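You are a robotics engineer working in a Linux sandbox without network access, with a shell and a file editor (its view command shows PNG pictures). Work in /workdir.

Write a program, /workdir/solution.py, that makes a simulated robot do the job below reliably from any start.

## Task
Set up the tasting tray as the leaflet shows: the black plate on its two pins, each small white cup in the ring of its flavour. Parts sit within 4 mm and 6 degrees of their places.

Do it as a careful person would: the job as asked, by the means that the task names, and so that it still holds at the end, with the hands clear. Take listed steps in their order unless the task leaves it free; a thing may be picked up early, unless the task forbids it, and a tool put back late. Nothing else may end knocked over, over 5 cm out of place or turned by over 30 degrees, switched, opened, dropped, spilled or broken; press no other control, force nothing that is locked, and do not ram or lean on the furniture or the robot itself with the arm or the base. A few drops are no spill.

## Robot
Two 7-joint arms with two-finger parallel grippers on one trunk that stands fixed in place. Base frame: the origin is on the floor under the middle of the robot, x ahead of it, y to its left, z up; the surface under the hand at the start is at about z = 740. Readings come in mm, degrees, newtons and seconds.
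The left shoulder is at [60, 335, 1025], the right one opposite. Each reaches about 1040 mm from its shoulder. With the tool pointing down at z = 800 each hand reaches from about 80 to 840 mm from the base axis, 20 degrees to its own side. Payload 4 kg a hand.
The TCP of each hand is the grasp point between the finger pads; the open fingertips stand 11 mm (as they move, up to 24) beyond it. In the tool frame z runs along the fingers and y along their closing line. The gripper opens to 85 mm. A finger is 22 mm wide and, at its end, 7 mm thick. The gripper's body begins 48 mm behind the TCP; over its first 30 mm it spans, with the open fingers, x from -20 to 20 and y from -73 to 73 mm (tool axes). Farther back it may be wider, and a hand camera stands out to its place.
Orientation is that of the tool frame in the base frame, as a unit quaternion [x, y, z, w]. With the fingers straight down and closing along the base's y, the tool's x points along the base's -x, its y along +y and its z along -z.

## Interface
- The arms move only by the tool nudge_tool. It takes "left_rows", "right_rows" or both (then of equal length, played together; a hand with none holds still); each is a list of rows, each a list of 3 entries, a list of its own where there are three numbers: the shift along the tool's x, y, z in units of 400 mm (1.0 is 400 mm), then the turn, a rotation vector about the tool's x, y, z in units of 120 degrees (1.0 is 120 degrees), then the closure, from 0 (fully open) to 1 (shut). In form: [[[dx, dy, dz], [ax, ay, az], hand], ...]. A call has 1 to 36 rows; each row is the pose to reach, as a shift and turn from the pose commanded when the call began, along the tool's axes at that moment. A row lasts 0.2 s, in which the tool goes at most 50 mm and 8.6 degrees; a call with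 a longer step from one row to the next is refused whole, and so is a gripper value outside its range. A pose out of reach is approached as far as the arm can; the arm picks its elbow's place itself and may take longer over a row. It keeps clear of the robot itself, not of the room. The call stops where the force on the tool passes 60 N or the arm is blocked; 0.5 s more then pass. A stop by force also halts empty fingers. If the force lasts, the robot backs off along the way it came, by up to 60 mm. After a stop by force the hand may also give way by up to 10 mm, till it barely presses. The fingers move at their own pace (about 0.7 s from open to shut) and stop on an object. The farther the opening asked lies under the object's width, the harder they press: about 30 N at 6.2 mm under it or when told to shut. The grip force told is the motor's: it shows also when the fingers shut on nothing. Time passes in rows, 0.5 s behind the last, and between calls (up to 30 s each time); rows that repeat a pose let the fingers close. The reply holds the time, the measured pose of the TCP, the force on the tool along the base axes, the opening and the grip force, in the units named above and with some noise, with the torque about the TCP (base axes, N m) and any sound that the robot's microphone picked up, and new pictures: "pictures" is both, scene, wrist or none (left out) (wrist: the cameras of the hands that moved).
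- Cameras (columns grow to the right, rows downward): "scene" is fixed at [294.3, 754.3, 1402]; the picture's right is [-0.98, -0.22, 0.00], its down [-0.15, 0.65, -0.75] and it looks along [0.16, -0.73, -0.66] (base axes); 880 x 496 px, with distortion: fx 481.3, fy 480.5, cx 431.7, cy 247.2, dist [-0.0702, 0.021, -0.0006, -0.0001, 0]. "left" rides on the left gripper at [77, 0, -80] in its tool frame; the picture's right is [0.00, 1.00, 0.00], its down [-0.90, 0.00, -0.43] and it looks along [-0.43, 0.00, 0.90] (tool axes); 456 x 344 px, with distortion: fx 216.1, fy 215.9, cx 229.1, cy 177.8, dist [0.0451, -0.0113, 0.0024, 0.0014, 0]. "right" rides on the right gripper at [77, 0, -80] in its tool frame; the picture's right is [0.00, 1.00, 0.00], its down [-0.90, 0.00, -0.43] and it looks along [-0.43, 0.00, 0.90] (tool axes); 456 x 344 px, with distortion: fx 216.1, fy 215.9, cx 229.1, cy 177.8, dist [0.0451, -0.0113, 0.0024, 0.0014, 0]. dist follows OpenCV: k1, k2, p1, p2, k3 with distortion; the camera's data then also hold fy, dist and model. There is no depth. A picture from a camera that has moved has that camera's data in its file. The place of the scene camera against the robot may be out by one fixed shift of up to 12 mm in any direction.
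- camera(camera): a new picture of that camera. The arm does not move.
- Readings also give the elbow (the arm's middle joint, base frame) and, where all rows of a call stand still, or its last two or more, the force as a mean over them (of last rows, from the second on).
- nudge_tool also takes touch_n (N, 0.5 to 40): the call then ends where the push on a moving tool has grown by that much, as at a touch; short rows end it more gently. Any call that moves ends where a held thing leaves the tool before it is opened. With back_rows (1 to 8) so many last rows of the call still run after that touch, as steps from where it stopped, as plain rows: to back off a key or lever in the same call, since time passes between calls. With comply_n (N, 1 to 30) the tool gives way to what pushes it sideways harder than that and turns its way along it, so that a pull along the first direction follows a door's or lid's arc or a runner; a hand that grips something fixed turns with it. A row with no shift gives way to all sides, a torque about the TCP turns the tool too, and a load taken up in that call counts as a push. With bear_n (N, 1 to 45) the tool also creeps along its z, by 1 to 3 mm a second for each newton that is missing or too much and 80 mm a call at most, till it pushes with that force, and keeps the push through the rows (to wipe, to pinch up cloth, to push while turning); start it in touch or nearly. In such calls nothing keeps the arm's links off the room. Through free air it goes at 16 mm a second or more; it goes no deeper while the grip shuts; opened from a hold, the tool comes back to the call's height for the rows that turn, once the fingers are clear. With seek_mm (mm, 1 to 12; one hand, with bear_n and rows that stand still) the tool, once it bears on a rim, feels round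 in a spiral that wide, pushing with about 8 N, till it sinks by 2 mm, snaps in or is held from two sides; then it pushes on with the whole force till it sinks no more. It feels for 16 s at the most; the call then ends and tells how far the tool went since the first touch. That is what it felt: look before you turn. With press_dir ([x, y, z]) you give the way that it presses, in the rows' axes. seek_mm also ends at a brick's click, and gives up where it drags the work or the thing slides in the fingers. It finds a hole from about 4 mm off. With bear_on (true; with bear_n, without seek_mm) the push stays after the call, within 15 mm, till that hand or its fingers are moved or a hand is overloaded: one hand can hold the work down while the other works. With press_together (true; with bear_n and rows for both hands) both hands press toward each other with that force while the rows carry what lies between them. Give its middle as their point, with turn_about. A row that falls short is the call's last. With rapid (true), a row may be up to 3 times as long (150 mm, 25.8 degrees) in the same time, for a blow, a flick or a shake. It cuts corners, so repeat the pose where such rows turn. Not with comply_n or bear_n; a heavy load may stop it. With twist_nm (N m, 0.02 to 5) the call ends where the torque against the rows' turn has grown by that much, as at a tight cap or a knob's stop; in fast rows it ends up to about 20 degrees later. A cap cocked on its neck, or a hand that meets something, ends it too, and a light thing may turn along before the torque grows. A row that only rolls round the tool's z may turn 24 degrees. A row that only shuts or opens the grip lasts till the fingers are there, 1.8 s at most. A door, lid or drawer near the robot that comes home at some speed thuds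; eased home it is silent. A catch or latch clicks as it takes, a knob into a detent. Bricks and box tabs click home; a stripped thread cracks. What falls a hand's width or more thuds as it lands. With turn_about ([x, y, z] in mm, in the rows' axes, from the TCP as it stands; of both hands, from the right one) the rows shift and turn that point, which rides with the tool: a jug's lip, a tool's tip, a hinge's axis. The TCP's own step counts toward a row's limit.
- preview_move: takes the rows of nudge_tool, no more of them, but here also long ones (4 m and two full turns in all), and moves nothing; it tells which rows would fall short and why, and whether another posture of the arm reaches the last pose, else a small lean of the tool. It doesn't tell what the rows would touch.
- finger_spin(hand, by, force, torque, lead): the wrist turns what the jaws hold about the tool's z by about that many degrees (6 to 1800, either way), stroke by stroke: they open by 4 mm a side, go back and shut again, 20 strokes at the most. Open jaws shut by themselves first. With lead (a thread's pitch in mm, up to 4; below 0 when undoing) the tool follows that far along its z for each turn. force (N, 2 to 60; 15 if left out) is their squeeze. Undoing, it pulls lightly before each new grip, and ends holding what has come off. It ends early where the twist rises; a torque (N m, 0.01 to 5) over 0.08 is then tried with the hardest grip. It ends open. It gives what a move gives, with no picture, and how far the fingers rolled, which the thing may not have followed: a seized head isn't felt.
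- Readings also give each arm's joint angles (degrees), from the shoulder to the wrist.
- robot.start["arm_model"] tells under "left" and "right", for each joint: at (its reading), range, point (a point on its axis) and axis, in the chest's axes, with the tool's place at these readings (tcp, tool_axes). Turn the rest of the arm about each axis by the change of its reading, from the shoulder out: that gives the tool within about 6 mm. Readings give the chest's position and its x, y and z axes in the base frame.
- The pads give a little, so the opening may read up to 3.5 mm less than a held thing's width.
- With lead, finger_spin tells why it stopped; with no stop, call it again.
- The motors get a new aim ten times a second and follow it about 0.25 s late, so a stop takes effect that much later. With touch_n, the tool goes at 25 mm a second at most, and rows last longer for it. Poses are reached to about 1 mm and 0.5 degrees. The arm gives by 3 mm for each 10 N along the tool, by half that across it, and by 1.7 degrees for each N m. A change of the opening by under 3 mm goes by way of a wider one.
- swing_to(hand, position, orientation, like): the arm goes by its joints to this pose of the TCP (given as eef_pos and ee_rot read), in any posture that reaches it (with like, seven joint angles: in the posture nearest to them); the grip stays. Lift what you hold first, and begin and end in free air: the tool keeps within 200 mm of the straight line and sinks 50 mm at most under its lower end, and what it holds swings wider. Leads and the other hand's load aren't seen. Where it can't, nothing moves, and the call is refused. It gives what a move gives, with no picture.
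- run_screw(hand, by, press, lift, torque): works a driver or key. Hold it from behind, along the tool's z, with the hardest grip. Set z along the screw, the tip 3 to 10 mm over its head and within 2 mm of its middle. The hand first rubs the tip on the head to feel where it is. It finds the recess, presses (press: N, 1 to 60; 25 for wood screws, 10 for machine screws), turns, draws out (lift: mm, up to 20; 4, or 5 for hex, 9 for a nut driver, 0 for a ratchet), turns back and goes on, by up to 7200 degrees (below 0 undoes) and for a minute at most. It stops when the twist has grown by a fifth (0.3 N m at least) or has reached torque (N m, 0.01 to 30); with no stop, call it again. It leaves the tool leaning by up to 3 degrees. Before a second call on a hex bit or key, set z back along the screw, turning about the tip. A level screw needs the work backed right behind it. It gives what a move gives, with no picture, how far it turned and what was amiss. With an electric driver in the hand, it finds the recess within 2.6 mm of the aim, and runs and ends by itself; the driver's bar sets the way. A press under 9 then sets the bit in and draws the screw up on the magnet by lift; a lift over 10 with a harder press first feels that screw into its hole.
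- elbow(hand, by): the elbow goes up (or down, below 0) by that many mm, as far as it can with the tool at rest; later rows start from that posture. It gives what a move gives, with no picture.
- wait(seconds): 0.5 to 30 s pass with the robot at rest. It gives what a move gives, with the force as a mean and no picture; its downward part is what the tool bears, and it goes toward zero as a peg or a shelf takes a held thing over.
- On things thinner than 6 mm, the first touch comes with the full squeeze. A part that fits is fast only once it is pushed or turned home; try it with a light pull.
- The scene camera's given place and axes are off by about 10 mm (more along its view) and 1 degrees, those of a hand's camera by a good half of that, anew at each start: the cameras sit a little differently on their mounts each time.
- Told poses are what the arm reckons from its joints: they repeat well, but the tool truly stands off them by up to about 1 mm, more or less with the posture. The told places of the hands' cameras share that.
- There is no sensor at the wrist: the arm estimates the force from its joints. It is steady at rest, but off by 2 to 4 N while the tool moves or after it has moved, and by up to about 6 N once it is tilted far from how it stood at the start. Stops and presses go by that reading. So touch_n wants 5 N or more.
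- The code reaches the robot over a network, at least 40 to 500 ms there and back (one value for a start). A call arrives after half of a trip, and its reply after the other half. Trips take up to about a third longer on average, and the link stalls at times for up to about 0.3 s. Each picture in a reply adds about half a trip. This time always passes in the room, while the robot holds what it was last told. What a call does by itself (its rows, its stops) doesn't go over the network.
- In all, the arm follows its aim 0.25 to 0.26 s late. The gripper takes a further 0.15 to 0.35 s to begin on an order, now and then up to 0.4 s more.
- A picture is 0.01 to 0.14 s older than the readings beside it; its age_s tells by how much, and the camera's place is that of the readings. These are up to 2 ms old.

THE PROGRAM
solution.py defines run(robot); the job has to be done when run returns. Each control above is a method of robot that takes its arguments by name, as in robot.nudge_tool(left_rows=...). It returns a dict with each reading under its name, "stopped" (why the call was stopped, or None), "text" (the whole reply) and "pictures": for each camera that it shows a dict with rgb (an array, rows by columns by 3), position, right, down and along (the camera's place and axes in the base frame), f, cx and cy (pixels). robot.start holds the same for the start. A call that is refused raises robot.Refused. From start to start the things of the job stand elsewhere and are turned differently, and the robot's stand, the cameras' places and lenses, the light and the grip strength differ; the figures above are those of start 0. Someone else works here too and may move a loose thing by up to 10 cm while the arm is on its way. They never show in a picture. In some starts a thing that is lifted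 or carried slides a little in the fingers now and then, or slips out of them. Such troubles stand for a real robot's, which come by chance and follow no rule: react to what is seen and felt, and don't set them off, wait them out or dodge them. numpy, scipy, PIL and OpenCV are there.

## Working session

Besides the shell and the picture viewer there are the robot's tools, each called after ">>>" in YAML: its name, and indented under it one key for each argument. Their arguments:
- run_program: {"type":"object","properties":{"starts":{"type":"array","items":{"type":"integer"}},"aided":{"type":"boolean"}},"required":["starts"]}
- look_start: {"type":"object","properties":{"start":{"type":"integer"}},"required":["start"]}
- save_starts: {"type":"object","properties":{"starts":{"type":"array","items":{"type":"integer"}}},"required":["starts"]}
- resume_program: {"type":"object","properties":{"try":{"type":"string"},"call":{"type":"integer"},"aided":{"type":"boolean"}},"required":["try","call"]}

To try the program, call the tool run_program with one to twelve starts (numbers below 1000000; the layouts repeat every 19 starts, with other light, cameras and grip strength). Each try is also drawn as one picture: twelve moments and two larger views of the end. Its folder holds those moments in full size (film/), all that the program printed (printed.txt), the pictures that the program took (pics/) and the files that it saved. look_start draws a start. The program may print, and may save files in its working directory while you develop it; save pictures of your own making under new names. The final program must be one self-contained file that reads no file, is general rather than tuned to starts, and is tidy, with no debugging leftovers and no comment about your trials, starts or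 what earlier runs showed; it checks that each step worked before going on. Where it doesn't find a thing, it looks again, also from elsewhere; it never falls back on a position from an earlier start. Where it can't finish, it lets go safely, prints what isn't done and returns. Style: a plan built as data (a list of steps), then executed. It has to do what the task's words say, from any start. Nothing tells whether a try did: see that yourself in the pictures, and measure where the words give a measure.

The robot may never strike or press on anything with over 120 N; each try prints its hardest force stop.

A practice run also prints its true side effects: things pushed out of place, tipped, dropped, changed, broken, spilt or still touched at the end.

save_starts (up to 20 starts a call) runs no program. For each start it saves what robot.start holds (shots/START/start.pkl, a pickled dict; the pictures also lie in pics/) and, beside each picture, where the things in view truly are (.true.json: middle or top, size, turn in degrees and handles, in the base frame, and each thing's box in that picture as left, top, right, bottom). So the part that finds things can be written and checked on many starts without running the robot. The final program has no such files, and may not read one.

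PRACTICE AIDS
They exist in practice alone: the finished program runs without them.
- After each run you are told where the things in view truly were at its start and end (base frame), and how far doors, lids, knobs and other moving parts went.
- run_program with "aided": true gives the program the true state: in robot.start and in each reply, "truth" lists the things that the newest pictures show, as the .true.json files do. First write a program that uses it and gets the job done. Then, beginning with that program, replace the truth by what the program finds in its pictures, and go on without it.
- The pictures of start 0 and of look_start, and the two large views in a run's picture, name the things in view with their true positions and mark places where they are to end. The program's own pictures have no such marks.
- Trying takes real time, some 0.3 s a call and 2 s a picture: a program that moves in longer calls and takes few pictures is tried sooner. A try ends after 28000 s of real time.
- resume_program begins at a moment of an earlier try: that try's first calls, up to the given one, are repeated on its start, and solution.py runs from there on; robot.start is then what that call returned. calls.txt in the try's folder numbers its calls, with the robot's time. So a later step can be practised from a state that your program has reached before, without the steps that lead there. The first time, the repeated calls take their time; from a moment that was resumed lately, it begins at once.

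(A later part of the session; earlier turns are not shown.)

```bash
cd /workdir; cat src/a_base.py src/e_arm.py src/f_job.py
```

```text
"""Sets up the tasting tray: the plate on its two pins, then each cup in the ring of its flavour.

Lengths are in mm and angles in degrees. A pose is a 4 x 4 matrix in the base frame; the frame of a
part has its origin in the middle of its foot.
"""
import copy
import itertools
from collections import namedtuple

import cv2
import numpy as np
from scipy import ndimage
from scipy.spatial import cKDTree
from scipy.spatial.transform import Rotation

TABLE_Z = 740.0

BOARD_HALF, BOARD_TOP = 100.0, 17.0
PIN_X, PIN_SEAT, PIN_TOP = 83.0, 40.0, 54.0
SEAT_R, THICK_R = 11.0, 6.0

PLATE_HALF, PLATE_TOP, RING_R, HOLE_R = 97.0, 6.0, 33.0, 25.0
KNOB_R, KNOB_TOP = 12.0, 42.0
RINGS = {"chocolate": (-50, 50), "strawberry": (50, 50), "green tea": (-50, -50), "mango": (50, -50)}

FOOT_R, RIM_R, RIM_Z, SWIRL_TOP = 19.3, 27.3, 54.5, 83.0
CUP_WIDTH, LYING_TILT, LYING_Z = 55.7, 81.0, 29.0
# How a cup may come to rest: its tilt, and the height of its swirl's middle above the table.
CUP_RESTS = [(0, RIM_Z + 3), (0, RIM_Z + 3 + BOARD_TOP), (0, RIM_Z + 3 + PIN_SEAT + PLATE_TOP),
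             (40, 55), (40, 90), (LYING_TILT, LYING_Z), (LYING_TILT, LYING_Z + PIN_SEAT + PLATE_TOP)]

SHOULDER = {"left": np.array([60.0, 335, 1025]), "right": np.array([60.0, -335, 1025])}
SIDE = {"left": 1, "right": -1}
REST = {"left": (450, 660, 1080), "right": (480, -480, 1080)}
UPPER_ARM, FOREARM, WRIST_BACK, REACH = 421.0, 314.0, 309.5, (275.0, 712.0)
CAMERA_AT = np.array([77.0, 0, -80])
FULL_OPEN, AJAR = 85.3, 76.0


class Trouble(Exception):
    """A step did not go as planned."""


# ---------------------------------------------------------------- geometry

def turn(vector):
    return cv2.Rodrigues(np.radians(np.asarray(vector, float)))[0]


def turn_of(matrix):
    return Rotation.from_matrix(matrix[:3, :3]).as_rotvec(degrees=True)


def frame(place=(0, 0, 0), rotation=(0, 0, 0)):
    pose = np.eye(4)
    pose[:3, :3], pose[:3, 3] = turn(rotation), place
    return pose


def flat(xy, yaw=0.0, z=TABLE_Z):
    return frame((xy[0], xy[1], z), (0, 0, yaw))


def nudged(pose, change):
    """The pose shifted by change[:3] and turned about its own origin by change[3:]."""
    new = frame(pose[:3, 3] + change[:3], change[3:6])
    new[:3, :3] = new[:3, :3] @ pose[:3, :3]
    return new


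def raised(pose, by):
    return frame((0, 0, by)) @ pose


def carry(pose, points):
    return np.asarray(points, float) @ pose[:3, :3].T + pose[:3, 3]


def wrap(angle):
    return (angle + 180) % 360 - 180


def bearing(vector):
    return np.degrees(np.arctan2(vector[1], vector[0]))


def yaw_of(pose):
    return bearing(pose[:2, 1]) - 90


def tilt_of(pose):
    return np.degrees(np.arccos(np.clip(pose[2, 2], -1, 1)))


def apart(a, b):
    """The distance of two poses as seen from above."""
    return np.linalg.norm(a[:2, 3] - b[:2, 3])


def miss(a, b):
    """How far two poses differ: in mm or in degrees, whichever is more."""
    return max(np.linalg.norm(a[:3, 3] - b[:3, 3]), np.linalg.norm(turn_of(np.linalg.inv(a) @ b)))


def circle(radius, z, count, centre=(0, 0)):
    angles = np.linspace(0, 2 * np.pi, count, endpoint=False)
    return np.c_[centre[0] + radius * np.cos(angles), centre[1] + radius * np.sin(angles), np.full(count, z)]


def tool_pose(place, yaw, lean):
    """Fingers down, closing on a level line; a positive lean swings their tips to the camera's side."""
    return flat(place, yaw, place[2]) @ frame(rotation=(0, 180 + lean, 0))


def easy_yaw(hand, place):
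    """The yaw in the middle of the wrist's range: the camera is on the far side of the hand."""
    return bearing(np.asarray(place)[:2] - SHOULDER[hand][:2]) + 180


def posture(hand, tool):
    """The distance from shoulder to wrist, the wrist's bend and its twist, with the elbow up."""
    to_wrist = carry(tool, (0, 0, -WRIST_BACK)) - SHOULDER[hand]
    stretch = np.linalg.norm(to_wrist)
    dip = np.arccos(np.clip((stretch ** 2 + FOREARM ** 2 - UPPER_ARM ** 2) / (2 * stretch * FOREARM), -1, 1))
    pitch = np.arcsin(to_wrist[2] / stretch) - dip
    forearm = np.r_[np.cos(pitch) * to_wrist[:2] / np.linalg.norm(to_wrist[:2]), np.sin(pitch)] @ tool[:3, :3]
    return stretch, np.degrees(np.arccos(forearm[2])), bearing(forearm)


def strain(hand, tool):
    """How awkward the pose is for that arm; infinite if the arm cannot take it."""
    stretch, bend, twist = posture(hand, tool)
    if REACH[0] < stretch < REACH[1] and 15 < bend < 112 and abs(twist) < 150:
        return ((stretch - 500) / 220) ** 4 + ((bend - 58) / 48) ** 4 + (twist / 130) ** 2
    return np.inf


def finger_length(opening):
    """How far the fingertips stand beyond the TCP."""
    return np.sqrt(57.15 ** 2 - (opening / 2 - 5.4) ** 2) - 32.5


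# ---------------------------------------------------------------- the arms

class Arm:
    """One arm with its gripper and its camera."""

    def __init__(self, robot, hand):
        self.robot, self.hand = robot, hand
        self.reply = robot.start
        self.asked = FULL_OPEN
        self.lens = Lens()
        self.rest_pose = tool_pose(REST[hand], 180, 12)

    def read(self, name):
        return np.array(self.reply[f"{self.hand}_{name}"], float)

    @property
    def tool(self):
        return frame(self.read("eef_pos"), Rotation.from_quat(self.read("ee_rot")).as_rotvec(degrees=True))

    @property
    def holds(self):
        return self.read("grasp_force") > 1 and self.read("opening") > KNOB_R

    def picture(self):
        shot = self.robot.camera(camera=self.hand)["pictures"][self.hand]
        return View(shot, self.lens, self.tool, float(self.read("opening")))

    def wait(self, seconds):
        self.reply = self.robot.wait(seconds=seconds)

    def play(self, poses, last_opening=None, **options):
        """Goes through the poses, one row each; returns why the arm was stopped, if it was."""
        openings = [self.asked] * len(poses)
        if last_opening is not None:
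            self.asked = openings[-1] = last_opening
        for first in range(0, len(poses), 22):
            steps = [np.linalg.inv(self.tool) @ pose for pose in poses[first:first + 22]]
            rows = [[(step[:3, 3] / 400).tolist(), (turn_of(step) / 120).tolist(), 1 - opening / FULL_OPEN]
                    for step, opening in zip(steps, openings[first:])]
            self.reply = self.robot.nudge_tool(**{f"{self.hand}_rows": rows}, **options)
            if self.reply["stopped"]:
                return self.reply["stopped"]
        return None

    def way(self, start, goal, pace):
        """A straight way in steps of that length; the hand turns the way round that its wrist allows."""
        twist = -SIDE[self.hand] * self.read("joint angles")[6]
        swing = posture(self.hand, goal)[2] - twist + wrap(easy_yaw(self.hand, goal[:, 3]) - easy_yaw(self.hand, start[:, 3]))
        swing += wrap(yaw_of(goal) - yaw_of(start) - swing)
        rest = turn_of(np.linalg.inv(nudged(start, np.r_[0, 0, 0, 0, 0, swing])) @ goal)
        shift = goal[:3, 3] - start[:3, 3]
        count = int(max(np.linalg.norm(shift) / pace, (abs(swing) + np.linalg.norm(rest)) / min(7, pace / 4))) + 1
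        return [nudged(start, share * np.r_[shift, 0, 0, swing]) @ frame(rotation=share * rest)
                for share in np.arange(1, count + 1) / count]

    def move(self, goal, pace=40, within=3.0):
        """Moves straight through free air, and makes sure that the tool has arrived."""
        for _ in range(4):
            if miss(self.tool, goal) < within:
                return
            stopped = self.play(self.way(self.tool, goal, pace) + [goal])
            if stopped:
                raise Trouble(f"the {self.hand} arm was stopped: {stopped}")
        if miss(self.tool, goal) > 3 * within + 2:
            raise Trouble(f"the {self.hand} arm does not reach its aim")

    def travel(self, goal, load=HAND, above=TRAVEL_Z, pace=40):
        """Goes up, across with the hand and its load above that height, and down."""
        start = self.tool
        z = max(pose[2, 3] + above - lowest(pose, load) for pose in [start] + self.way(start, goal, pace))
        for pose in (start, goal):
            self.move(raised(pose, max(0, z - pose[2, 3])), pace, within=6)
        self.move(goal, pace)

    def lower(self, goal):
        """Goes down gently to the goal or a touch, and returns by how much it is still too high.

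        The force reading drifts, so a touch well above the goal counts only if it comes again at once.
        """
        left = self.tool[2, 3] - goal[2, 3]
        while True:
            stopped = self.play(self.way(self.tool, goal, 4) + [goal], touch_n=7)
            before, left = left, self.tool[2, 3] - goal[2, 3]
            if not stopped or "force" not in stopped or left < 3 or before - left < 3:
                return left

    def grip(self, opening):
        if opening != self.asked:
            self.play([self.tool], opening)

    def pinch(self, opening):
        """Closes on a soft thing without crushing it.

        While a call lasts, the gripper presses on toward the opening asked as the wall gives way. So the
        fingers close during a small dip that the faintest touch ends, and settle once the call is over.
        If it ends before they have met the wall, they open and try again.
        """
        tool = self.tool
        for dip in [(1, -2), (1,)] * 2 + [(1,)] * 4:
            self.grip(AJAR)
            self.play([tool, raised(tool, 4), raised(tool, 4)])
            self.play([raised(tool, height) for height in dip], opening, touch_n=0.5)
            if self.read("opening") < opening + 4.8:
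                break
        self.wait(1)

    def swing_to_rest(self):
        self.reply = self.robot.swing_to(hand=self.hand, position=list(REST[self.hand]), like=[0, 20, 0, 85, 0, 65, 0],
                                         orientation=Rotation.from_matrix(self.rest_pose[:3, :3]).as_quat().tolist())


# ---------------------------------------------------------------- the job

# Where the hands go to look over the table (hand, x, y, lean); the far ones only if a part is missing.
OVERVIEWS = [("right", 460, -170, 12), ("right", 640, -170, 12), ("left", 460, 350, 12), ("left", 640, 350, 12)]
FAR_OVERVIEWS = [("left", 520, 600, 12), ("left", 760, 480, 25), ("left", 740, 140, 25), ("left", 440, 80, 12),
                 ("right", 740, -60, 25), ("right", 740, -380, 25), ("right", 460, -430, 12)]
OVERVIEW_Z = 1080

# Openings asked of the gripper: firm enough to carry a cup and too light to dent it.
CUP_GRIP = {"chocolate": 51.5, "strawberry": 49.7, "green tea": 49.7, "mango": 49.7}
ROUNDS = 14


class Job:
    """What is known of the parts, and the steps. A step returns True once it sees its work done."""

    def __init__(self, robot):
        self.robot = robot
        self.arms = {hand: Arm(robot, hand) for hand in SIDE}
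        self.arm = self.arms["right"]
        self.known = {}
        self.sure = set()
        self.taken_from = None
        self.troubled = False

    def carry_out(self, step):
        """Repeats the step until it sees its work done; returns whether it did."""
        for _ in range(ROUNDS):
            try:
                if self.troubled:
                    self.let_go()
                if step.action(self, *step.arguments):
                    return True
            except (Trouble, self.robot.Refused) as trouble:
                print(f"{step.title}: {trouble}")
                self.troubled = True
        return False

    def use(self, hand):
        """One arm works at a time; the other one waits aside."""
        if hand != self.arm.hand:
            self.arm.travel(self.arm.rest_pose)
            self.arm = self.arms[hand]
        return self.arm

    # ---- looking

    def look_at(self, pose, hand, twist=0):
        self.use(hand).travel(vantage(hand, pose[:3, 3], twist))
        return self.arm.picture()

    def past_cups(self, view):
        return view.behind([carry(self.known[name], 1.08 * BODIES[name]) for name in RINGS if name in self.known])

    def note(self, view, names):
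        """Notes where the view shows these parts; returns the names of those that it does."""
        seen = set()
        for name in names:
            if name == "board":
                found = find_board(view)
            elif name == "plate":
                bare = self.past_cups(view)
                found = name in self.sure and follow(bare, name, self.known[name]) or find_plate(bare)
            else:
                found = find_cup(view, name)
            if found:
                seen.add(name)
                if name not in self.sure or apart(found.pose, self.known[name]) > 10:
                    self.known[name] = found.pose
                    self.sure.discard(name)
        return seen

    def survey(self, *wanted):
        """Looks over the table, and from further places as long as a wanted part is missing."""
        views, missing = [], set(wanted)
        for hand, x, y, lean in sorted(OVERVIEWS, key=lambda place: place[0] != self.arm.hand) + FAR_OVERVIEWS:
            if missing or len(views) < len(OVERVIEWS):
                self.use(hand).travel(tool_pose((x, y, OVERVIEW_Z), 180, lean))
                views.append(self.arm.picture())
                missing -= self.note(views[-1], [*RINGS, *(missing - set(RINGS))])
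        if missing:
            raise Trouble(f"not found: {', '.join(sorted(missing))}")
        return views

    def locate(self, name):
        """The pose of the part, from a close look; it is searched for if it is not where it was last seen."""
        for searched in (False, True, True):
            if name in self.sure:
                break
            if searched or name not in self.known:
                self.survey(name)
            for _ in range(3):
                last = self.known[name]
                hand = min(SIDE, key=lambda hand: apart(last, frame(SHOULDER[hand])) - 150 * (hand == self.arm.hand)
                           + 1000 * (not self.arms[hand].lens.calibrated))
                if name not in self.note(self.look_at(last, hand), [*RINGS, "plate"]):
                    break
                if apart(last, self.known[name]) < 60:
                    self.sure.add(name)
                    break
        if name not in self.sure:
            raise Trouble(f"the {name} cannot be made out from close by")
        return self.known[name]

    def measure_board(self):
        """The pose of the board, with x toward its thick pin."""
        if "board" not in self.sure:
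            if "board" not in self.known:
                self.survey("board")
            last = self.known.pop("board")
            views = [self.look_at(last, "left", twist) for twist in (-45, 0, 45)]
            self.note(views[-1], ["board"])
            found = fit(views, BOARD, self.known.get("board", last), ON_LEVEL)
            if found.support < 0.75 or apart(found.pose, last) > 40:
                raise Trouble("the board is not where it was")
            self.known["board"] = facing_thick_pin(views, found.pose)
            self.sure.add("board")
        return self.known["board"]

    # ---- handling

    def close_on(self, name):
        arm = self.arm
        if name in RINGS:
            arm.pinch(CUP_GRIP[name])
        else:
            arm.grip(0)
        if not arm.holds or abs(arm.read("opening") - CUP_GRIP.get(name, 2 * KNOB_R)) > 6:
            raise Trouble("the fingers missed it")

    def take(self, name, grasp):
        """Grips the part; returns its pose in the tool's frame."""
        arm, tool = self.arm, grasp.tool
        held = np.linalg.inv(tool) @ grasp.part
        self.sure.discard(name)
        arm.asked = AJAR
        arm.travel(raised(tool, HOVER))
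        for height, leeway in ((HOVER, 10), (0, 4)):
            view = arm.picture()
            found = follow(view, name, tool @ held)
            if not found or apart(found.pose, tool @ held) > leeway:
                raise Trouble("it has moved")
            tool = found.pose @ np.linalg.inv(held)
            arm.move(raised(tool, height), 10, within=1.0)
            if height and arm.lower(tool) > 3:
                raise Trouble("the hand met something on its way down")
        self.close_on(name)
        self.taken_from = arm.tool
        return np.linalg.inv(arm.tool) @ found.pose

    def check_hold(self, name, held):
        """A new picture, and the pose in the tool's frame that the part has in it."""
        view, tool = self.arm.picture(), self.arm.tool
        found = find_held(view, name, tool @ held, tool, self.arm.read("opening"))
        if not found or not self.arm.holds:
            raise Trouble("it is no longer safely in the fingers")
        self.known[name] = found.pose
        return view, np.linalg.inv(tool) @ found.pose

    def check_seat(self, name, view, seat):
        """The part's place, as the view past the held part shows it."""
        base = "plate" if name in RINGS else "board"
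        if name in RINGS:
            found = follow(self.past_cups(view), base, self.known[base])
        else:
            holes = [carry(self.known[name], circle(HOLE_R - 3, PLATE_TOP / 2, 24, middle)) for middle in RINGS.values()]
            view = self.past_cups(view).behind([carry(self.known[name], 1.02 * BODIES[name])], holes)
            found = best_of([fit([view], BOARD, self.known[base], (0.5, 0.5, 0.01, 0.01, 0.01, 0.1), (5, 3, 2))], 0.6, 60)
        if not found:
            self.sure.discard(base)
            raise Trouble(f"the {base} is not where it was")
        return found.pose @ np.linalg.inv(self.known[base]) @ seat

    def give(self, name, held, trip):
        """Carries the part to the trip's end and sets it down there."""
        arm, seat = self.arm, trip.give.part
        floor, above = floor_around(self.known, name, seat), carrying_height(self.known, name, trip)

        def high(tool):
            return raised(tool, max(0, above - lowest(tool @ held, BODIES[name])))

        arm.move(high(arm.tool), 15)
        _, held = self.check_hold(name, held)
        over = high(seat @ np.linalg.inv(held))
        arm.travel(short_of(over, name) if trip.final else over, np.vstack([HAND, carry(held, BODIES[name])]), above, 25)
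        view, held = self.check_hold(name, held)
        if trip.final:
            seat = self.check_seat(name, view, seat)
        arm.move(high(seat @ np.linalg.inv(held)), 15)
        entry = (38 if name in RINGS else 22) if trip.final else 12
        for _ in range(3):
            before = held
            arm.move(raised(seat @ np.linalg.inv(held), entry), 10, within=0.7)
            _, held = self.check_hold(name, held)
            if miss(held, before) < 1:
                break
        if arm.lower(clear_of(floor - 1, raised(seat @ np.linalg.inv(held), -1))) > 6:
            raise Trouble("it does not go down into its place")
        self.known[name] = seat
        self.release()

    def release(self):
        self.arm.grip(AJAR)
        self.taken_from = None
        self.arm.move(raised(self.arm.tool, max(0, TRAVEL_Z - lowest(self.arm.tool))), 15, within=6)

    def let_go(self):
        """Puts what the hand still holds back where it was taken from, and lifts the hand clear."""
        arm = self.arm
        arm.wait(0.5)
        if self.taken_from is not None and arm.holds:
            arm.travel(raised(self.taken_from, 110), above=TRAVEL_Z + 50, pace=25)
            arm.lower(self.taken_from)
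        self.release()
        self.troubled = False

    def bring_toward(self, name, place):
        """Brings the part to its place if one trip can, else to a free spot from which that is easier."""
        pose = self.known[name]
        takes = grasps(self.known, name, pose, TIPPED_LEANS if tilt_of(pose) > 30 else LEANS)
        takes = {hold: grasp for hold, grasp in takes.items() if self.arms[hold[0]].lens.calibrated}
        gives = {} if place is None else grasps(self.known, name, place, LEANS)
        trip = best_trip(takes, gives, True)
        if not trip:
            spots = free_spots(self.survey(), 60 if name in RINGS else 150, pose[:2, 3])
            trip = trip_by_way(self.known, name, takes, gives, spots[:40 if name in RINGS else 10])
        self.use(trip.hand)
        self.give(name, self.take(name, trip.take), trip)

    # ---- steps

    def clear_view(self):
        for arm in self.arms.values():
            arm.swing_to_rest()
        return all(miss(arm.tool, arm.rest_pose) < 20 for arm in self.arms.values())

    def find_parts(self):
        return bool(self.survey("board", "plate"))

    def calibrate(self, hand, z):
        """Learns how the hand's camera sits from three views of the plate, which lies level at that height."""
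        if "plate" not in self.known:
            self.survey("plate")
        last = self.known.pop("plate")
        self.sure.discard("plate")
        views = [self.look_at(last, hand, twist) for twist in (-90, 0, 90)]
        for view in views:
            self.note(view, ["plate"])
        if "plate" in self.known:
            guess = flat(self.known["plate"][:2, 3], yaw_of(self.known["plate"]), z)
            self.known["plate"] = fit(views, PLATE, guess, ON_LEVEL, (18, 14, 10, 7, 4, 2.5, 2), with_mount=True).pose
        if self.arm.lens.calibrated:
            self.sure.add("plate")
        return self.arm.lens.calibrated

    def seat_plate(self):
        plate = self.locate("plate")
        if abs(plate[2, 3] - TABLE_Z - PIN_SEAT) < 3 and tilt_of(plate) < 2.5:
            self.known["plate"] = flat(plate[:2, 3], yaw_of(plate), TABLE_Z + PIN_SEAT)
            return True
        hides_board = "board" not in self.sure and plate[2, 3] > TABLE_Z + 6
        self.bring_toward("plate", None if hides_board else raised(self.measure_board(), PIN_SEAT))
        return False

    def seat_cup(self, flavour):
        cup = self.locate(flavour)
        plate = self.locate("plate")
        self.known["plate"] = flat(plate[:2, 3], yaw_of(plate), TABLE_Z + PIN_SEAT)
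        self.known["board"] = flat(plate[:2, 3], yaw_of(plate))
        ring = ring_of(self.known["plate"], flavour)
        if sits_in(cup, ring):
            return True
        self.bring_toward(flavour, ring)
        return False

    def check_tray(self):
        self.sure.clear()
        return all(self.seat_cup(flavour) for flavour in RINGS)

    def withdraw(self):
        self.arm.travel(self.arm.rest_pose)
        return True


Step = namedtuple("Step", "title action arguments", defaults=[()])

PLAN = [
    Step("move both arms aside", Job.clear_view),
    Step("find the board and the plate", Job.find_parts),
    Step("calibrate the left camera", Job.calibrate, ("left", TABLE_Z)),
    Step("put the plate on its pins", Job.seat_plate),
    Step("calibrate the right camera", Job.calibrate, ("right", TABLE_Z + PIN_SEAT)),
    *(Step(f"put the {flavour} cup in its ring", Job.seat_cup, (flavour,)) for flavour in RINGS),
    Step("check the tray", Job.check_tray),
    Step("take the hands away", Job.withdraw),
]


def run(robot):
    job = Job(robot)
    undone = list(itertools.dropwhile(job.carry_out, PLAN))
    if undone and job.carry_out(undone[-1]):
        undone.pop()
    print("Not done: " + "; ".join(step.title for step in undone) if undone else "The tray is set.")
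```

```bash
cd /workdir; cat src/b_view.py src/c_find.py src/d_choose.py
```

```text
# ---------------------------------------------------------------- pictures

# Ranges of hue and saturation, in logarithmic colour ratios after the white balance.
COLOURS = {"strawberry": (-10, 35, 0.2, 9), "chocolate": (-47, -10, 0.15, 9), "wood": (-70, -47, 0.15, 0.55),
           "mango": (-88, -62, 0.5, 9), "green tea": (-130, -90, 0.2, 9), "table": (105, 195, 0.07, 9),
           "pale": (-160, 200, 0, 0.2)}
# Mixes of red, green and blue in which a thing is brighter than what lies around it.
CONTRAST = {"strawberry": (1.5, -0.8, 0), "chocolate": (2.5, -0.7, -1.3), "mango": (1.2, 0, -0.6),
            "green tea": (0, 1.6, -0.8), "wood": (1.2, 0, -1.2)}
TABLE_TINT = np.exp([-0.13, 0.0, 0.04])
PLAN_FROM, PLAN_SIZE, PLAN_CELL = np.array([150, -700]), (300, 540), 3.0


class Lens:
    """What is learnt about a hand camera: its colour cast and how it truly sits on its mount."""

    def __init__(self):
        self.white = None
        self.mount = np.zeros(6)
        self.calibrated = False


class View:
    """One picture of a hand camera. The first one of each camera has to show mostly table."""

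    def __init__(self, shot, lens, tool, opening):
        self.lens = lens
        self.told = frame(shot["position"])
        self.told[:3, :3] = Rotation.from_matrix(np.c_[shot["right"], shot["down"], shot["along"]]).as_matrix()
        self.focal = np.array([shot["f"], shot.get("fy", shot["f"])])
        self.centre = np.array([shot["cx"], shot["cy"]])
        self.distortion = np.array(shot.get("dist", [0] * 5), float)
        rgb = np.asarray(shot["rgb"], np.float32)
        if lens.white is None:
            lens.white = np.median(rgb[20:220, 80:380].reshape(-1, 3), axis=0) / TABLE_TINT
        self.rgb = cv2.GaussianBlur(rgb / lens.white.astype(np.float32), (0, 0), 0.6)
        self.free = self.beside_fingers(tool, opening)
        red, green, blue = np.log(cv2.GaussianBlur(self.rgb, (0, 0), 0.7) + 0.04).transpose(2, 0, 1)
        self.hue = (np.degrees(np.arctan2(blue - green, red - green)) + 160) % 360 - 160
        self.saturation = np.hypot(blue - green, red - green)

    def beside_fingers(self, tool, opening):
        free = np.ones(self.rgb.shape[:2], np.uint8)
        inner, tip = opening / 2, finger_length(opening)
        pad = itertools.product((-13, 14), (inner + 0.5, inner + 13), (tip + 3, tip - 40))
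        link = [(x, y, z) for x in (-16, 19) for y, z in
                ((inner + 2, tip - 38), (inner + 19, tip - 22), (inner + 40, tip - 50), (inner, -65), (75, -65))]
        for part, side in itertools.product((list(pad), link), (1, -1)):
            self.paint(free, carry(tool, np.array(part) * (1, side, 1)), 0, bent=False)
        return free > 0

    def camera(self, mount=None):
        mount = self.lens.mount if mount is None else mount
        return self.told @ frame(mount[:3], mount[3:])

    def project(self, points, mount=None, bent=True):
        camera = self.camera(mount)
        local = (points - camera[:3, 3]) @ camera[:3, :3]
        x, y = np.moveaxis(local[..., :2] / np.maximum(local[..., 2:], 1), -1, 0)
        k1, k2, p1, p2, k3 = self.distortion * bent
        r2 = np.minimum(x * x + y * y, 2.5)
        scale = 1 + r2 * (k1 + r2 * (k2 + r2 * k3)) + np.clip(2 * (p1 * y + p2 * x), -0.1, 0.1)
        return np.stack([x * scale + p2 * r2, y * scale + p1 * r2], axis=-1) * self.focal + self.centre

    def at_height(self, pixel, z):
        """The point at that height which the pixel shows."""
        plain = ((np.asarray(pixel) - self.centre) / self.focal).reshape(1, 1, 2)
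        camera = self.camera()
        ray = camera[:3, :3] @ np.r_[cv2.undistortPoints(plain, np.eye(3), self.distortion).ravel(), 1]
        return camera[:3, 3] + ray * (z - camera[2, 3]) / min(ray[2], -0.05)

    def paint(self, image, points, value, bent=True):
        corners = np.round(np.clip(self.project(points, bent=bent), -3000, 3000)).astype(np.int32)
        cv2.fillConvexPoly(image, cv2.convexHull(corners), value)

    def behind(self, solids, holes=()):
        """The same view, less what these convex things hide."""
        hidden = np.zeros(self.free.shape, np.uint8)
        for points, value in [(solid, 1) for solid in solids] + [(hole, 0) for hole in holes]:
            self.paint(hidden, points, value)
        view = copy.copy(self)
        view.free = self.free & (hidden == 0)
        return view

    def shrunk(self, factor):
        """A smaller copy, for fitting outlines."""
        view = copy.copy(self)
        view.rgb, free = (cv2.resize(np.float32(image), None, fx=factor, fy=factor, interpolation=cv2.INTER_AREA)
                          for image in (self.rgb, self.free))
        view.free, view.focal, view.centre = free > 0.5, self.focal * factor, (self.centre + 0.5) * factor - 0.5
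        return view

    def coloured(self, name):
        low, high, pale, deep = COLOURS[name]
        return self.free & (low <= self.hue) & (self.hue < high) & (pale <= self.saturation) & (self.saturation < deep)

    def contrast(self, name):
        if name == "white":
            return self.rgb.min(axis=2)
        if name == "filling":
            return -0.5 * np.log(self.rgb.min(axis=2) + 0.1)
        if name == "cup":
            return np.minimum(self.rgb @ np.float32((2, 0, -1.65)), 0.3)
        return self.rgb @ np.float32(CONTRAST[name])

    def from_above(self, image, z):
        """The image laid out on the plan of the table, as if all in it were at that height."""
        xy = PLAN_FROM + PLAN_CELL * np.moveaxis(np.indices(PLAN_SIZE), 0, -1)
        return sample(image, self.project(np.dstack([xy, np.full(PLAN_SIZE, z)])))


def sample(image, pixels):
    return cv2.remap(image.astype(np.float32), pixels.astype(np.float32), None, cv2.INTER_LINEAR)


# ---------------------------------------------------------------- fitting parts to pictures

# A convex piece of a part, whose outline shows as a step in that contrast, or as a bright line.
Piece = namedtuple("Piece", "points contrast line", defaults=[False])
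Fit = namedtuple("Fit", "pose support length")


def slab(half, top):
    """A square slab with round corners and a small bevel."""
    middles = itertools.product((10 - half, half - 10), repeat=2)
    return np.vstack([circle(radius, z, 16, middle) for middle in middles for radius, z in ((10, 0), (9, top))])


BOARD = [Piece(slab(BOARD_HALF, BOARD_TOP), "wood")]
PLATE = [Piece(circle(RING_R, PLATE_TOP, 72, middle), flavour) for flavour, middle in RINGS.items()]
WALL = np.vstack([circle(FOOT_R, 0, 36), circle(RIM_R - 0.5, RIM_Z, 36)])
SWIRL = np.vstack([circle(23, RIM_Z, 24), circle(17.5, RIM_Z + 9, 16), [(0, 0, SWIRL_TOP)]])
CUP_TOP = [Piece(circle(RIM_R, RIM_Z, 60), "white", True), Piece(circle(RIM_R - 1.8, RIM_Z, 60), "filling")]
CUP_SIDE = [Piece(np.vstack([WALL, SWIRL]), "cup")]

# How far a fit may take a part from its first guess: shifts along, then turns about x, y and z.
ON_LEVEL = (30, 30, 0.01, 0.01, 0.01, 15)
ANY_WAY = (30, 30, 20, 10, 10, 15)
SHIFTED = (30, 30, 0.3, 0.01, 0.01, 0.01)
SLID = (30, 30, 20, 0.01, 0.01, 0.01)
SWUNG = (30, 30, 20, 10, 10, 0.01)


def outline(view, pose, piece):
    """Points about 3 pixels apart on the piece's outline, their pixels and the outward normals."""
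    pixels = np.clip(view.project(carry(pose, piece.points)), -600, 1100)
    hull = cv2.convexHull(pixels.astype(np.float32), returnPoints=False).ravel()
    hull = np.r_[hull, hull[0]]
    along = np.r_[0, np.cumsum(np.linalg.norm(np.diff(pixels[hull], axis=0), axis=1))]
    marks = np.arange(0, along[-1] + 1e-6, 3.0)
    points, ahead = (np.column_stack([np.interp(marks + more, along, axis) for axis in piece.points[hull].T])
                     for more in (0, 0.3))
    pixels = view.project(carry(pose, points))
    normals = (view.project(carry(pose, ahead)) - pixels) @ [[0, -1], [1, 0]]
    return points, pixels, normals / (np.linalg.norm(normals, axis=1, keepdims=True) + 1e-9)


def edges_near(view, pose, piece, span):
    """Finds the piece's outline in the picture, up to span pixels from where the pose puts it."""
    points, pixels, normals = outline(view, pose, piece)
    offsets = np.arange(-span - 3, span + 3.1, 0.5)
    across = pixels[:, None] + offsets[:, None] * normals[:, None]
    seen = sample(view.free, across)[:, np.abs(offsets) <= 3].min(axis=1) > 0.99
    profile = sample(view.contrast(piece.contrast), across)
    if piece.line:
        strength = np.minimum(profile - np.roll(profile, 5, axis=1), profile - np.roll(profile, -5, axis=1))
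        peak = -ndimage.gaussian_filter1d(profile, 2, axis=1, order=2)
    else:
        strength = np.roll(profile, 3, axis=1) - np.roll(profile, -3, axis=1)
        peak = -ndimage.gaussian_filter1d(profile, 1.5, axis=1, order=1)
    usable = ndimage.minimum_filter1d(sample(view.free, across), 7, axis=1) > 0.99
    best = 6 + np.argmax((peak * usable * (1 - 0.4 * (offsets / span) ** 2))[:, 6:-6], axis=1)
    rows = np.arange(len(best))
    before, top, after = (peak[rows, best + step] for step in (-1, 0, 1))
    shift = offsets[best] + 0.5 * np.clip((after - before) / np.maximum(2 * (2 * top - before - after), 1e-9), -1, 1)
    weight = np.clip(strength[rows, best] / (0.04 if piece.line else 0.08) - 0.3, 0, 1)
    return points[seen], (pixels + shift[:, None] * normals)[seen], normals[seen], weight[seen]


def fit(views, pieces, guess, leeway, spans=(9, 6, 4, 2.5, 2), with_mount=False):
    """Fits the pose of a part to its outlines; support is the share of them that the pictures bear out.

    With with_mount, the camera's true place on its mount is fitted too and kept if the fit is good.
    """
    lens = views[0].lens
    spread = np.r_[leeway, 0.3, [6.0] * 3 + [0.8] * 3][:13 if with_mount else 7]
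    state = np.r_[np.zeros(7), lens.mount][:len(spread)]

    def misses(state, found):
        pose, mount = nudged(guess, state), state[7:] if with_mount else None
        return np.concatenate([((view.project(carry(pose, points), mount) - pixels) * normals).sum(axis=1)
                               + state[6] * (not piece.line) for view, piece, (points, pixels, normals, _) in found])

    before = lens.mount
    for span in spans:
        found = [(view, piece, edges_near(view, nudged(guess, state), piece, span)) for view in views for piece in pieces]
        weight = np.concatenate([edges[3] for _, _, edges in found])
        if weight.sum() < 8:
            lens.mount = before
            return Fit(guess, 0.0, 0)
        off = misses(state, found)
        slope = np.column_stack([(misses(state + step, found) - off) / 0.01 for step in 0.01 * np.eye(len(state))])
        change = np.zeros(len(state))
        for scale in span * np.array([0.6, 0.4, 0.25, 0.2]):
            trust = weight / (1 + ((off + slope @ change) / scale) ** 2) ** 2
            change = -np.linalg.solve(slope.T @ (slope * trust[:, None]) + np.diag(spread ** -2.0),
                                      slope.T @ (trust * off) + state / spread ** 2)
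        state = state + change
        lens.mount = state[7:] if with_mount else before
    agree = weight * (np.abs(misses(state, found)) < 1.2)
    if with_mount and agree.mean() < 0.8:
        lens.mount = before
    elif with_mount:
        lens.calibrated = True
    return Fit(nudged(guess, state), agree.mean(), 3 * agree.sum())


# ---------------------------------------------------------------- finding parts

def best_of(fits, support, length):
    good = [one for one in fits if one.support > support and one.length > length]
    return max(good, key=lambda one: one.support, default=None)


def find_board(view):
    """The board, up to a quarter turn."""
    plan = view.from_above(1.0 * view.coloured("wood") - view.coloured("table"), TABLE_Z + BOARD_TOP)
    xy = PLAN_CELL * (np.moveaxis(np.indices((111, 111)), 0, -1) - 55)
    guesses = []
    for yaw in range(0, 90, 5):
        out = np.abs(xy @ flat((0, 0), yaw)[:2, :2]).max(axis=2) - BOARD_HALF
        match = cv2.filter2D(plan, -1, np.float32((out < 0) + 1.0 * (np.abs(out + 8) < 8) - (np.abs(out - 8) < 8)),
                             borderType=cv2.BORDER_CONSTANT)
        cell = np.unravel_index(match.argmax(), match.shape)
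        guesses.append((match.max(), yaw, PLAN_FROM + PLAN_CELL * np.array(cell)))
    _, yaw, place = max(guesses, key=lambda guess: guess[0])
    return best_of([fit([view], BOARD, flat(place, yaw), ON_LEVEL)], 0.7, 200)


def facing_thick_pin(views, board):
    """The board's pose with x toward its thick pin. The seats are grey; a pin's side mirrors the wood."""
    seats, pins = np.zeros(4), np.zeros(4)
    poses = [board @ frame(rotation=(0, 0, 90 * quarter)) for quarter in range(4)]
    seat = circle(SEAT_R - 2.5, PIN_SEAT, 24, (PIN_X, 0))
    pin = np.vstack([circle(THICK_R - 1.5, PIN_SEAT + z, 24, (PIN_X, 0)) for z in (0, 2, 4)])
    for view in views:
        if any(sample(view.free, view.project(carry(pose, seat))[None]).min() < 1 for pose in poses):
            continue
        for quarter, pose in enumerate(poses):
            on_seat, on_pin = (np.log(sample(view.rgb, view.project(carry(pose, spot))[None])[0] + 0.04)
                               for spot in (seat, pin))
            seats[quarter] += np.mean(np.abs(on_seat[:, 0] - on_seat[:, 2]))
            red, _, blue = on_pin.mean(axis=0) - np.median(on_seat, axis=0)
            pins[quarter] += 3 * (red - blue) - blue
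    if not seats.any():
        raise Trouble("the pins of the board are not in view")
    first = int(np.argmin(seats[:2] + seats[2:]))
    return poses[first if pins[first] > pins[first + 2] else first + 2]


def find_plate(view):
    radius = PLAN_CELL * np.hypot(*(np.indices((33, 33)) - 16))
    ring, around = np.abs(radius - (RING_R + HOLE_R) / 2) < 6, np.abs(radius - RING_R - 10) < 4
    kernel = np.float32(ring / ring.sum() - around / around.sum())
    fits = []
    for z in TABLE_Z + np.array([0, 0.5, 1]) * PIN_SEAT:
        rings = {flavour: cv2.filter2D(view.from_above(view.coloured(flavour), z + PLATE_TOP), -1, kernel)
                 for flavour in RINGS}
        guesses = []
        for yaw in range(0, 360, 5):
            steps = {name: np.round(flat((0, 0), yaw)[:2, :2] @ xy / PLAN_CELL).astype(int) for name, xy in RINGS.items()}
            match = sum(np.roll(rings[flavour], -step, axis=(0, 1)) for flavour, step in steps.items())
            guesses.append((match.max(), yaw, np.unravel_index(match.argmax(), match.shape)))
        score, yaw, cell = max(guesses)
        if score > 0.7:
            fits.append(fit([view], PLATE, flat(PLAN_FROM + PLAN_CELL * np.array(cell), yaw, z), ANY_WAY))
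    return best_of(fits, 0.6, 200)


def likeness(view, flavour, cup):
    """From 0 to 1: how well the colours in the picture agree with a cup of that flavour in that pose."""
    around, wall, swirl = 1, 2, 3
    labels = np.zeros(view.free.shape, np.uint8)
    layers = [(WALL, wall), (SWIRL, swirl)]
    if carry(np.linalg.inv(cup), view.camera()[:3, 3])[2] < RIM_Z:
        layers.reverse()
    for points, label in [(1.5 * SWIRL - (0, 0, 0.5 * RIM_Z), around)] + layers:
        view.paint(labels, carry(cup, points), label)
    white = view.coloured("pale") & ~view.coloured("table") & (view.rgb[..., 0] > 0.55)
    counts, tinted, white = (np.bincount(labels[where], minlength=4) for where in (view.free, view.coloured(flavour), white))
    return (tinted[swirl] / (counts[swirl] + tinted[around] / 2 + tinted[wall] + 20)
            * (1 - (counts[wall] - white[wall]) / (counts[wall] + 2 * counts[swirl] + 1)))


def tipped(swirl, heading, tilt):
    """The pose of a cup that has tipped toward that heading, with the middle of its swirl at that place."""
    return flat(swirl, heading, swirl[2]) @ frame(rotation=(0, tilt, 0)) @ frame((0, 0, -RIM_Z - 3 - tilt / 13))


def fit_cup(view, flavour, guess, leeway, squeeze=1.0):
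    """Fits the cup's top if the camera looks into it, else its silhouette. A grip squeezes it along its y."""
    to_camera = carry(np.linalg.inv(guess), view.camera()[:3, 3]) - (0, 0, RIM_Z)
    distance = np.linalg.norm(to_camera)
    if to_camera[2] > 0.5 * distance or tilt_of(guess) < 60:
        pieces, clear = CUP_TOP, view.behind([carry(guess, SWIRL[SWIRL[:, 2] > RIM_Z])])
    else:
        pieces, clear = CUP_SIDE, view
    pieces = [piece._replace(points=(piece.points - (0, 0, RIM_Z)) * (1, squeeze, 1)) for piece in pieces]
    rim = fit([clear.shrunk(min(1.0, distance / 200))], pieces, guess @ frame((0, 0, RIM_Z)), leeway, (8, 6, 4, 3, 2))
    cup = rim.pose @ frame((0, 0, -RIM_Z))
    return Fit(cup, rim.support * likeness(view, flavour, cup), rim.length)


def find_cup(view, flavour):
    """The cup of that flavour, standing, leaning or lying, on the table or on the tray."""
    tinted = cv2.morphologyEx(view.coloured(flavour).astype(np.uint8), cv2.MORPH_OPEN, np.ones((7, 7), np.uint8))
    _, _, blobs, middles = cv2.connectedComponentsWithStats(tinted)
    fits = []
    for middle in middles[1 + np.argsort(-blobs[1:, cv2.CC_STAT_AREA])[:4]]:
        sight = view.camera()[:3, 3] - view.at_height(middle, TABLE_Z)
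        for tilt, z in CUP_RESTS if sight[2] > 0.62 * np.linalg.norm(sight) else ():
            guesses = [tipped(view.at_height(middle, TABLE_Z + z), heading, tilt) for heading in range(0, 360, 20 if tilt else 360)]
            alike = [likeness(view, flavour, guess) for guess in guesses]
            if max(alike) > 0.3:
                fits.append(fit_cup(view, flavour, guesses[np.argmax(alike)], ON_LEVEL))
    standing = [one for one in fits if tilt_of(one.pose) < 5]
    lying = [one._replace(support=0.8 * one.support) for one in fits if tilt_of(one.pose) > LYING_TILT - 5]
    askew = [fit_cup(view, flavour, one.pose, ANY_WAY) for one in sorted(fits, key=lambda one: one.support)[-2:]]
    return best_of(standing + lying + [one._replace(support=0.68 * one.support) for one in askew], 0.3, 60)


def follow(view, name, pose):
    """The part that was last seen in that pose, if it is still there."""
    if name == "plate":
        return best_of([fit([view], PLATE, pose, ON_LEVEL)], 0.6, 120)
    return best_of([fit_cup(view, name, pose, SHIFTED)], 0.3, 50)


def find_held(view, name, expected, tool, opening):
    """The part between the fingers; it may have slid down or swung about their closing line."""
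    guesses = [raised(tool @ frame(rotation=(0, swing, 0)) @ np.linalg.inv(tool) @ expected, -slide)
               for swing in (0, -15, 15, -30, 30) for slide in range(0, 30, 5)]
    if name == "plate":
        fits = (fit([view], PLATE, guess, ANY_WAY, spans=(14, 9, 6, 4, 2.5, 2)) for guess in guesses)
        return next((one for one in fits if one.support > 0.75 and one.length > 300), None)
    view, squeeze = copy.copy(view), min(1.0, (opening - 0.7) / CUP_WIDTH)
    view.free = np.ones_like(view.free)
    alike = [likeness(view, name, guess) for guess in guesses]
    slid = fit_cup(view, name, guesses[np.argmax(alike[:6])], SLID, squeeze)
    swung = fit_cup(view, name, guesses[np.argmax(alike)], SWUNG, squeeze)
    return best_of([slid, swung._replace(support=0.75 * swung.support)], 0.3, 50)
# ---------------------------------------------------------------- choosing grasps and viewpoints

def box(*ranges):
    """Points about a centimetre apart that fill a box."""
    return np.array(list(itertools.product(*(np.linspace(low, high, 2 + int(high - low) // 12) for low, high in ranges))))


FINGER = np.vstack([box((-11, 11), (38, 48), (-8, 20)), box((-18, 18), (38, 58), (-30, -8)),
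                    box((-20, 20), (38, 74), (-78, -30))])
HAND = np.vstack([FINGER, FINGER * (1, -1, 1), box((-20, 20), (-38, 38), (-78, -48)),
                  box((-55, 65), (-45, 45), (-170, -85)), box((65, 105), (-22, 22), (-115, -75))])
FINGERTIPS = np.array(list(itertools.product((-11, 11), (-35, 35), [23])))
BODIES = {
    "board": np.vstack([box((-BOARD_HALF, BOARD_HALF), (-BOARD_HALF, BOARD_HALF), (8, BOARD_TOP))]
                       + [circle(SEAT_R, z, 8, post) for post in circle(PIN_X, 0, 4) for z in (25, 35, PIN_SEAT)]
                       + [circle(THICK_R, PIN_TOP, 8, pin) for pin in circle(PIN_X, 0, 2)]),
    "plate": np.vstack([box((-PLATE_HALF, PLATE_HALF), (-PLATE_HALF, PLATE_HALF), (0, PLATE_TOP))]
                       + [circle(KNOB_R, z, 12) for z in np.linspace(15, KNOB_TOP, 4)]),
    **dict.fromkeys(RINGS, np.vstack([circle(np.interp(z, (0, RIM_Z, SWIRL_TOP), (FOOT_R, RIM_R + 1, 2)), z, 24)
                                      for z in np.linspace(0, SWIRL_TOP, 10)]))}

TRAVEL_Z = TABLE_Z + BOARD_TOP + SWIRL_TOP + 19
GRASP_DEPTH, HOVER = 8.0, 60.0
LEANS, TIPPED_LEANS = (0, -10, 10, 20, 30), (0, 20, 30, 40, 50, 60, 80)

# A way to hold a part: the pose of the part (a cup's y is along the closing line) and that of the tool.
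Grasp = namedtuple("Grasp", "cost part tool")
# One trip of a hand with a part, which ends at the part's place or at a free spot on the way.
Trip = namedtuple("Trip", "cost hand take give final")


def lowest(tool, points=HAND):
    return carry(tool, points)[:, 2].min()


def ring_of(plate, flavour):
    """The pose of the cup that sits in its ring."""
    return plate @ frame((*RINGS[flavour], BOARD_TOP - PIN_SEAT))


def sits_in(cup, ring):
    """An upright cup that stands on the board this near a ring is in its hole, which leaves it under 2 mm of play."""
    return apart(cup, ring) < 8 and abs(cup[2, 3] - ring[2, 3]) < 4 and tilt_of(cup) < 6


def floor_around(known, name, pose):
    """The height of what lies under the fingertips when they hold the part in that pose."""
    if name == "plate":
        return pose[2, 3] + PLATE_TOP
    over_plate = np.abs(carry(np.linalg.inv(known["plate"]) @ pose, (0, 0, RIM_Z))[:2]).max() < PLATE_HALF
    return known["plate"][2, 3] + PLATE_TOP if over_plate else TABLE_Z


def clear_of(floor, tool):
    return raised(tool, max(0.0, floor + 2 - lowest(tool, FINGERTIPS)))


def obstacles(known, name):
    return np.vstack([carry(pose, BODIES[other]) for other, pose in known.items() if other != name] + [(0, 0, 2000)])


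def grasps(known, name, pose, leans, hands=tuple(SIDE)):
    """The best grasp of the part in that pose for each hand and lean, and for the plate each yaw."""
    floor = floor_around(known, name, pose)
    others = obstacles(known, name)
    others = cKDTree(others[others[:, 2] > floor + 1])
    best = {}
    for lean, yaw in itertools.product(leans, range(0, 360, 15)):
        turned = pose @ frame(rotation=(0, 0, yaw))
        deep = turned @ tool_pose((0, 0, RIM_Z if name in RINGS else KNOB_TOP), 0, lean) @ frame((0, 0, GRASP_DEPTH))
        tool, tilt = clear_of(floor, deep), 180 - tilt_of(deep)
        if tilt > 55 or tool[2, 3] - deep[2, 3] > 12 or lowest(tool, HAND[HAND[:, 2] < -20]) < floor + 12:
            continue
        strains = {hand: strain(hand, tool) + strain(hand, raised(tool, 100)) for hand in hands}
        if min(strains.values()) == np.inf:
            continue
        room = min(40, others.query(carry(tool, HAND), distance_upper_bound=40)[0].min())
        cost = (tilt / 15) ** 2 + (lean < 0) + (25 / (room - 5)) ** 2 if room > 7 else np.inf
        if name == "plate":
            cost += 2 * abs(np.cos(np.radians(yaw)))
        for hand in hands:
            hold = (hand, lean) if name in RINGS else (hand, lean, yaw)
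            if cost + strains[hand] < (best[hold].cost if hold in best else np.inf):
                best[hold] = Grasp(cost + strains[hand], turned if name in RINGS else pose, tool)
    return best


def best_trip(takes, gives, final):
    trips = [Trip(takes[hold].cost + gives[hold].cost, hold[0], takes[hold], gives[hold], final)
             for hold in takes if hold in gives]
    return min(trips, key=lambda trip: trip.cost, default=None)


def free_spots(views, room, near):
    """Places where the pictures show that much bare table all round, the nearest first."""
    bare = np.any([view.from_above(view.coloured("table"), TABLE_Z) > 0.5 for view in views], axis=0)
    bare = ndimage.median_filter(bare, 5)
    cells = np.argwhere(PLAN_CELL * ndimage.distance_transform_edt(bare)[::18, ::18] > room)
    return sorted(PLAN_FROM + 18 * PLAN_CELL * cells, key=lambda spot: np.linalg.norm(spot - near))


def trip_by_way(known, name, takes, gives, spots):
    """A trip to a free spot from which the part is easier to bring to its place."""
    leans, hands = {hold[1] for hold in takes}, {hold[0] for hold in takes}
    trips = []
    for spot, yaw in itertools.product(spots, [0] if name in RINGS else range(0, 360, 90)):
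        trip = best_trip(takes, grasps(known, name, flat(spot, yaw), leans, hands), False)
        if trip:
            onward = best_trip(grasps(known, name, flat(spot, yaw), LEANS), gives, True)
            trips.append((trip.cost + (onward.cost if onward else 50) + apart(trip.take.part, trip.give.part) / 200, trip))
    if not trips and tilt_of(known[name]) > 45:
        for spot, heading in itertools.product(spots[:8], range(0, 360, 45)):
            lying = grasps(known, name, tipped((*spot, TABLE_Z + LYING_Z), heading, LYING_TILT), TIPPED_LEANS)
            trip = best_trip(takes, lying, False)
            if trip:
                trips.append((trip.cost + min([50] + [grasp.cost for hold, grasp in lying.items() if hold[1] <= 50]), trip))
    if not trips:
        raise Trouble("no hand can take it where it is")
    return min(trips, key=lambda pair: pair[0])[1]


def carrying_height(known, name, trip):
    """The height that the part's foot has to keep on the trip, to pass over all that stands near its way."""
    way = np.linspace(trip.take.part[:2, 3], trip.give.part[:2, 3], 40)
    others = obstacles(known, name)
    near = cKDTree(way).query(others[:, :2])[0] < (70 if name in RINGS else 170)
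    return 10 + max([TABLE_Z + SWIRL_TOP, *others[near, 2]])


def short_of(tool, name):
    """The tool drawn back so far that its camera sees past the held part what was under it."""
    lean = np.degrees(np.arcsin(tool[2, 0]))
    return frame(-(1.5 * lean + 25 * (name == "plate")) * np.r_[tool[:2, 0], 0]) @ tool


def vantage(hand, target, twist=0):
    """A tool pose from which the hand's camera sees the target, from as straight above as the arm allows."""
    for slant, distance in itertools.product((0, 10, -10, 20, -20, 30, 40), (235, 270, 305, 340)):
        tool = (flat(target, easy_yaw(hand, target), target[2]) @ frame(rotation=(0, slant, 0)) @ frame((0, 0, distance))
                @ tool_pose((0, 0, 0), twist, 12) @ frame(-CAMERA_AT))
        if strain(hand, tool) < np.inf and lowest(tool) > TRAVEL_Z:
            return tool
    raise Trouble(f"the {hand} camera cannot get near enough")
```

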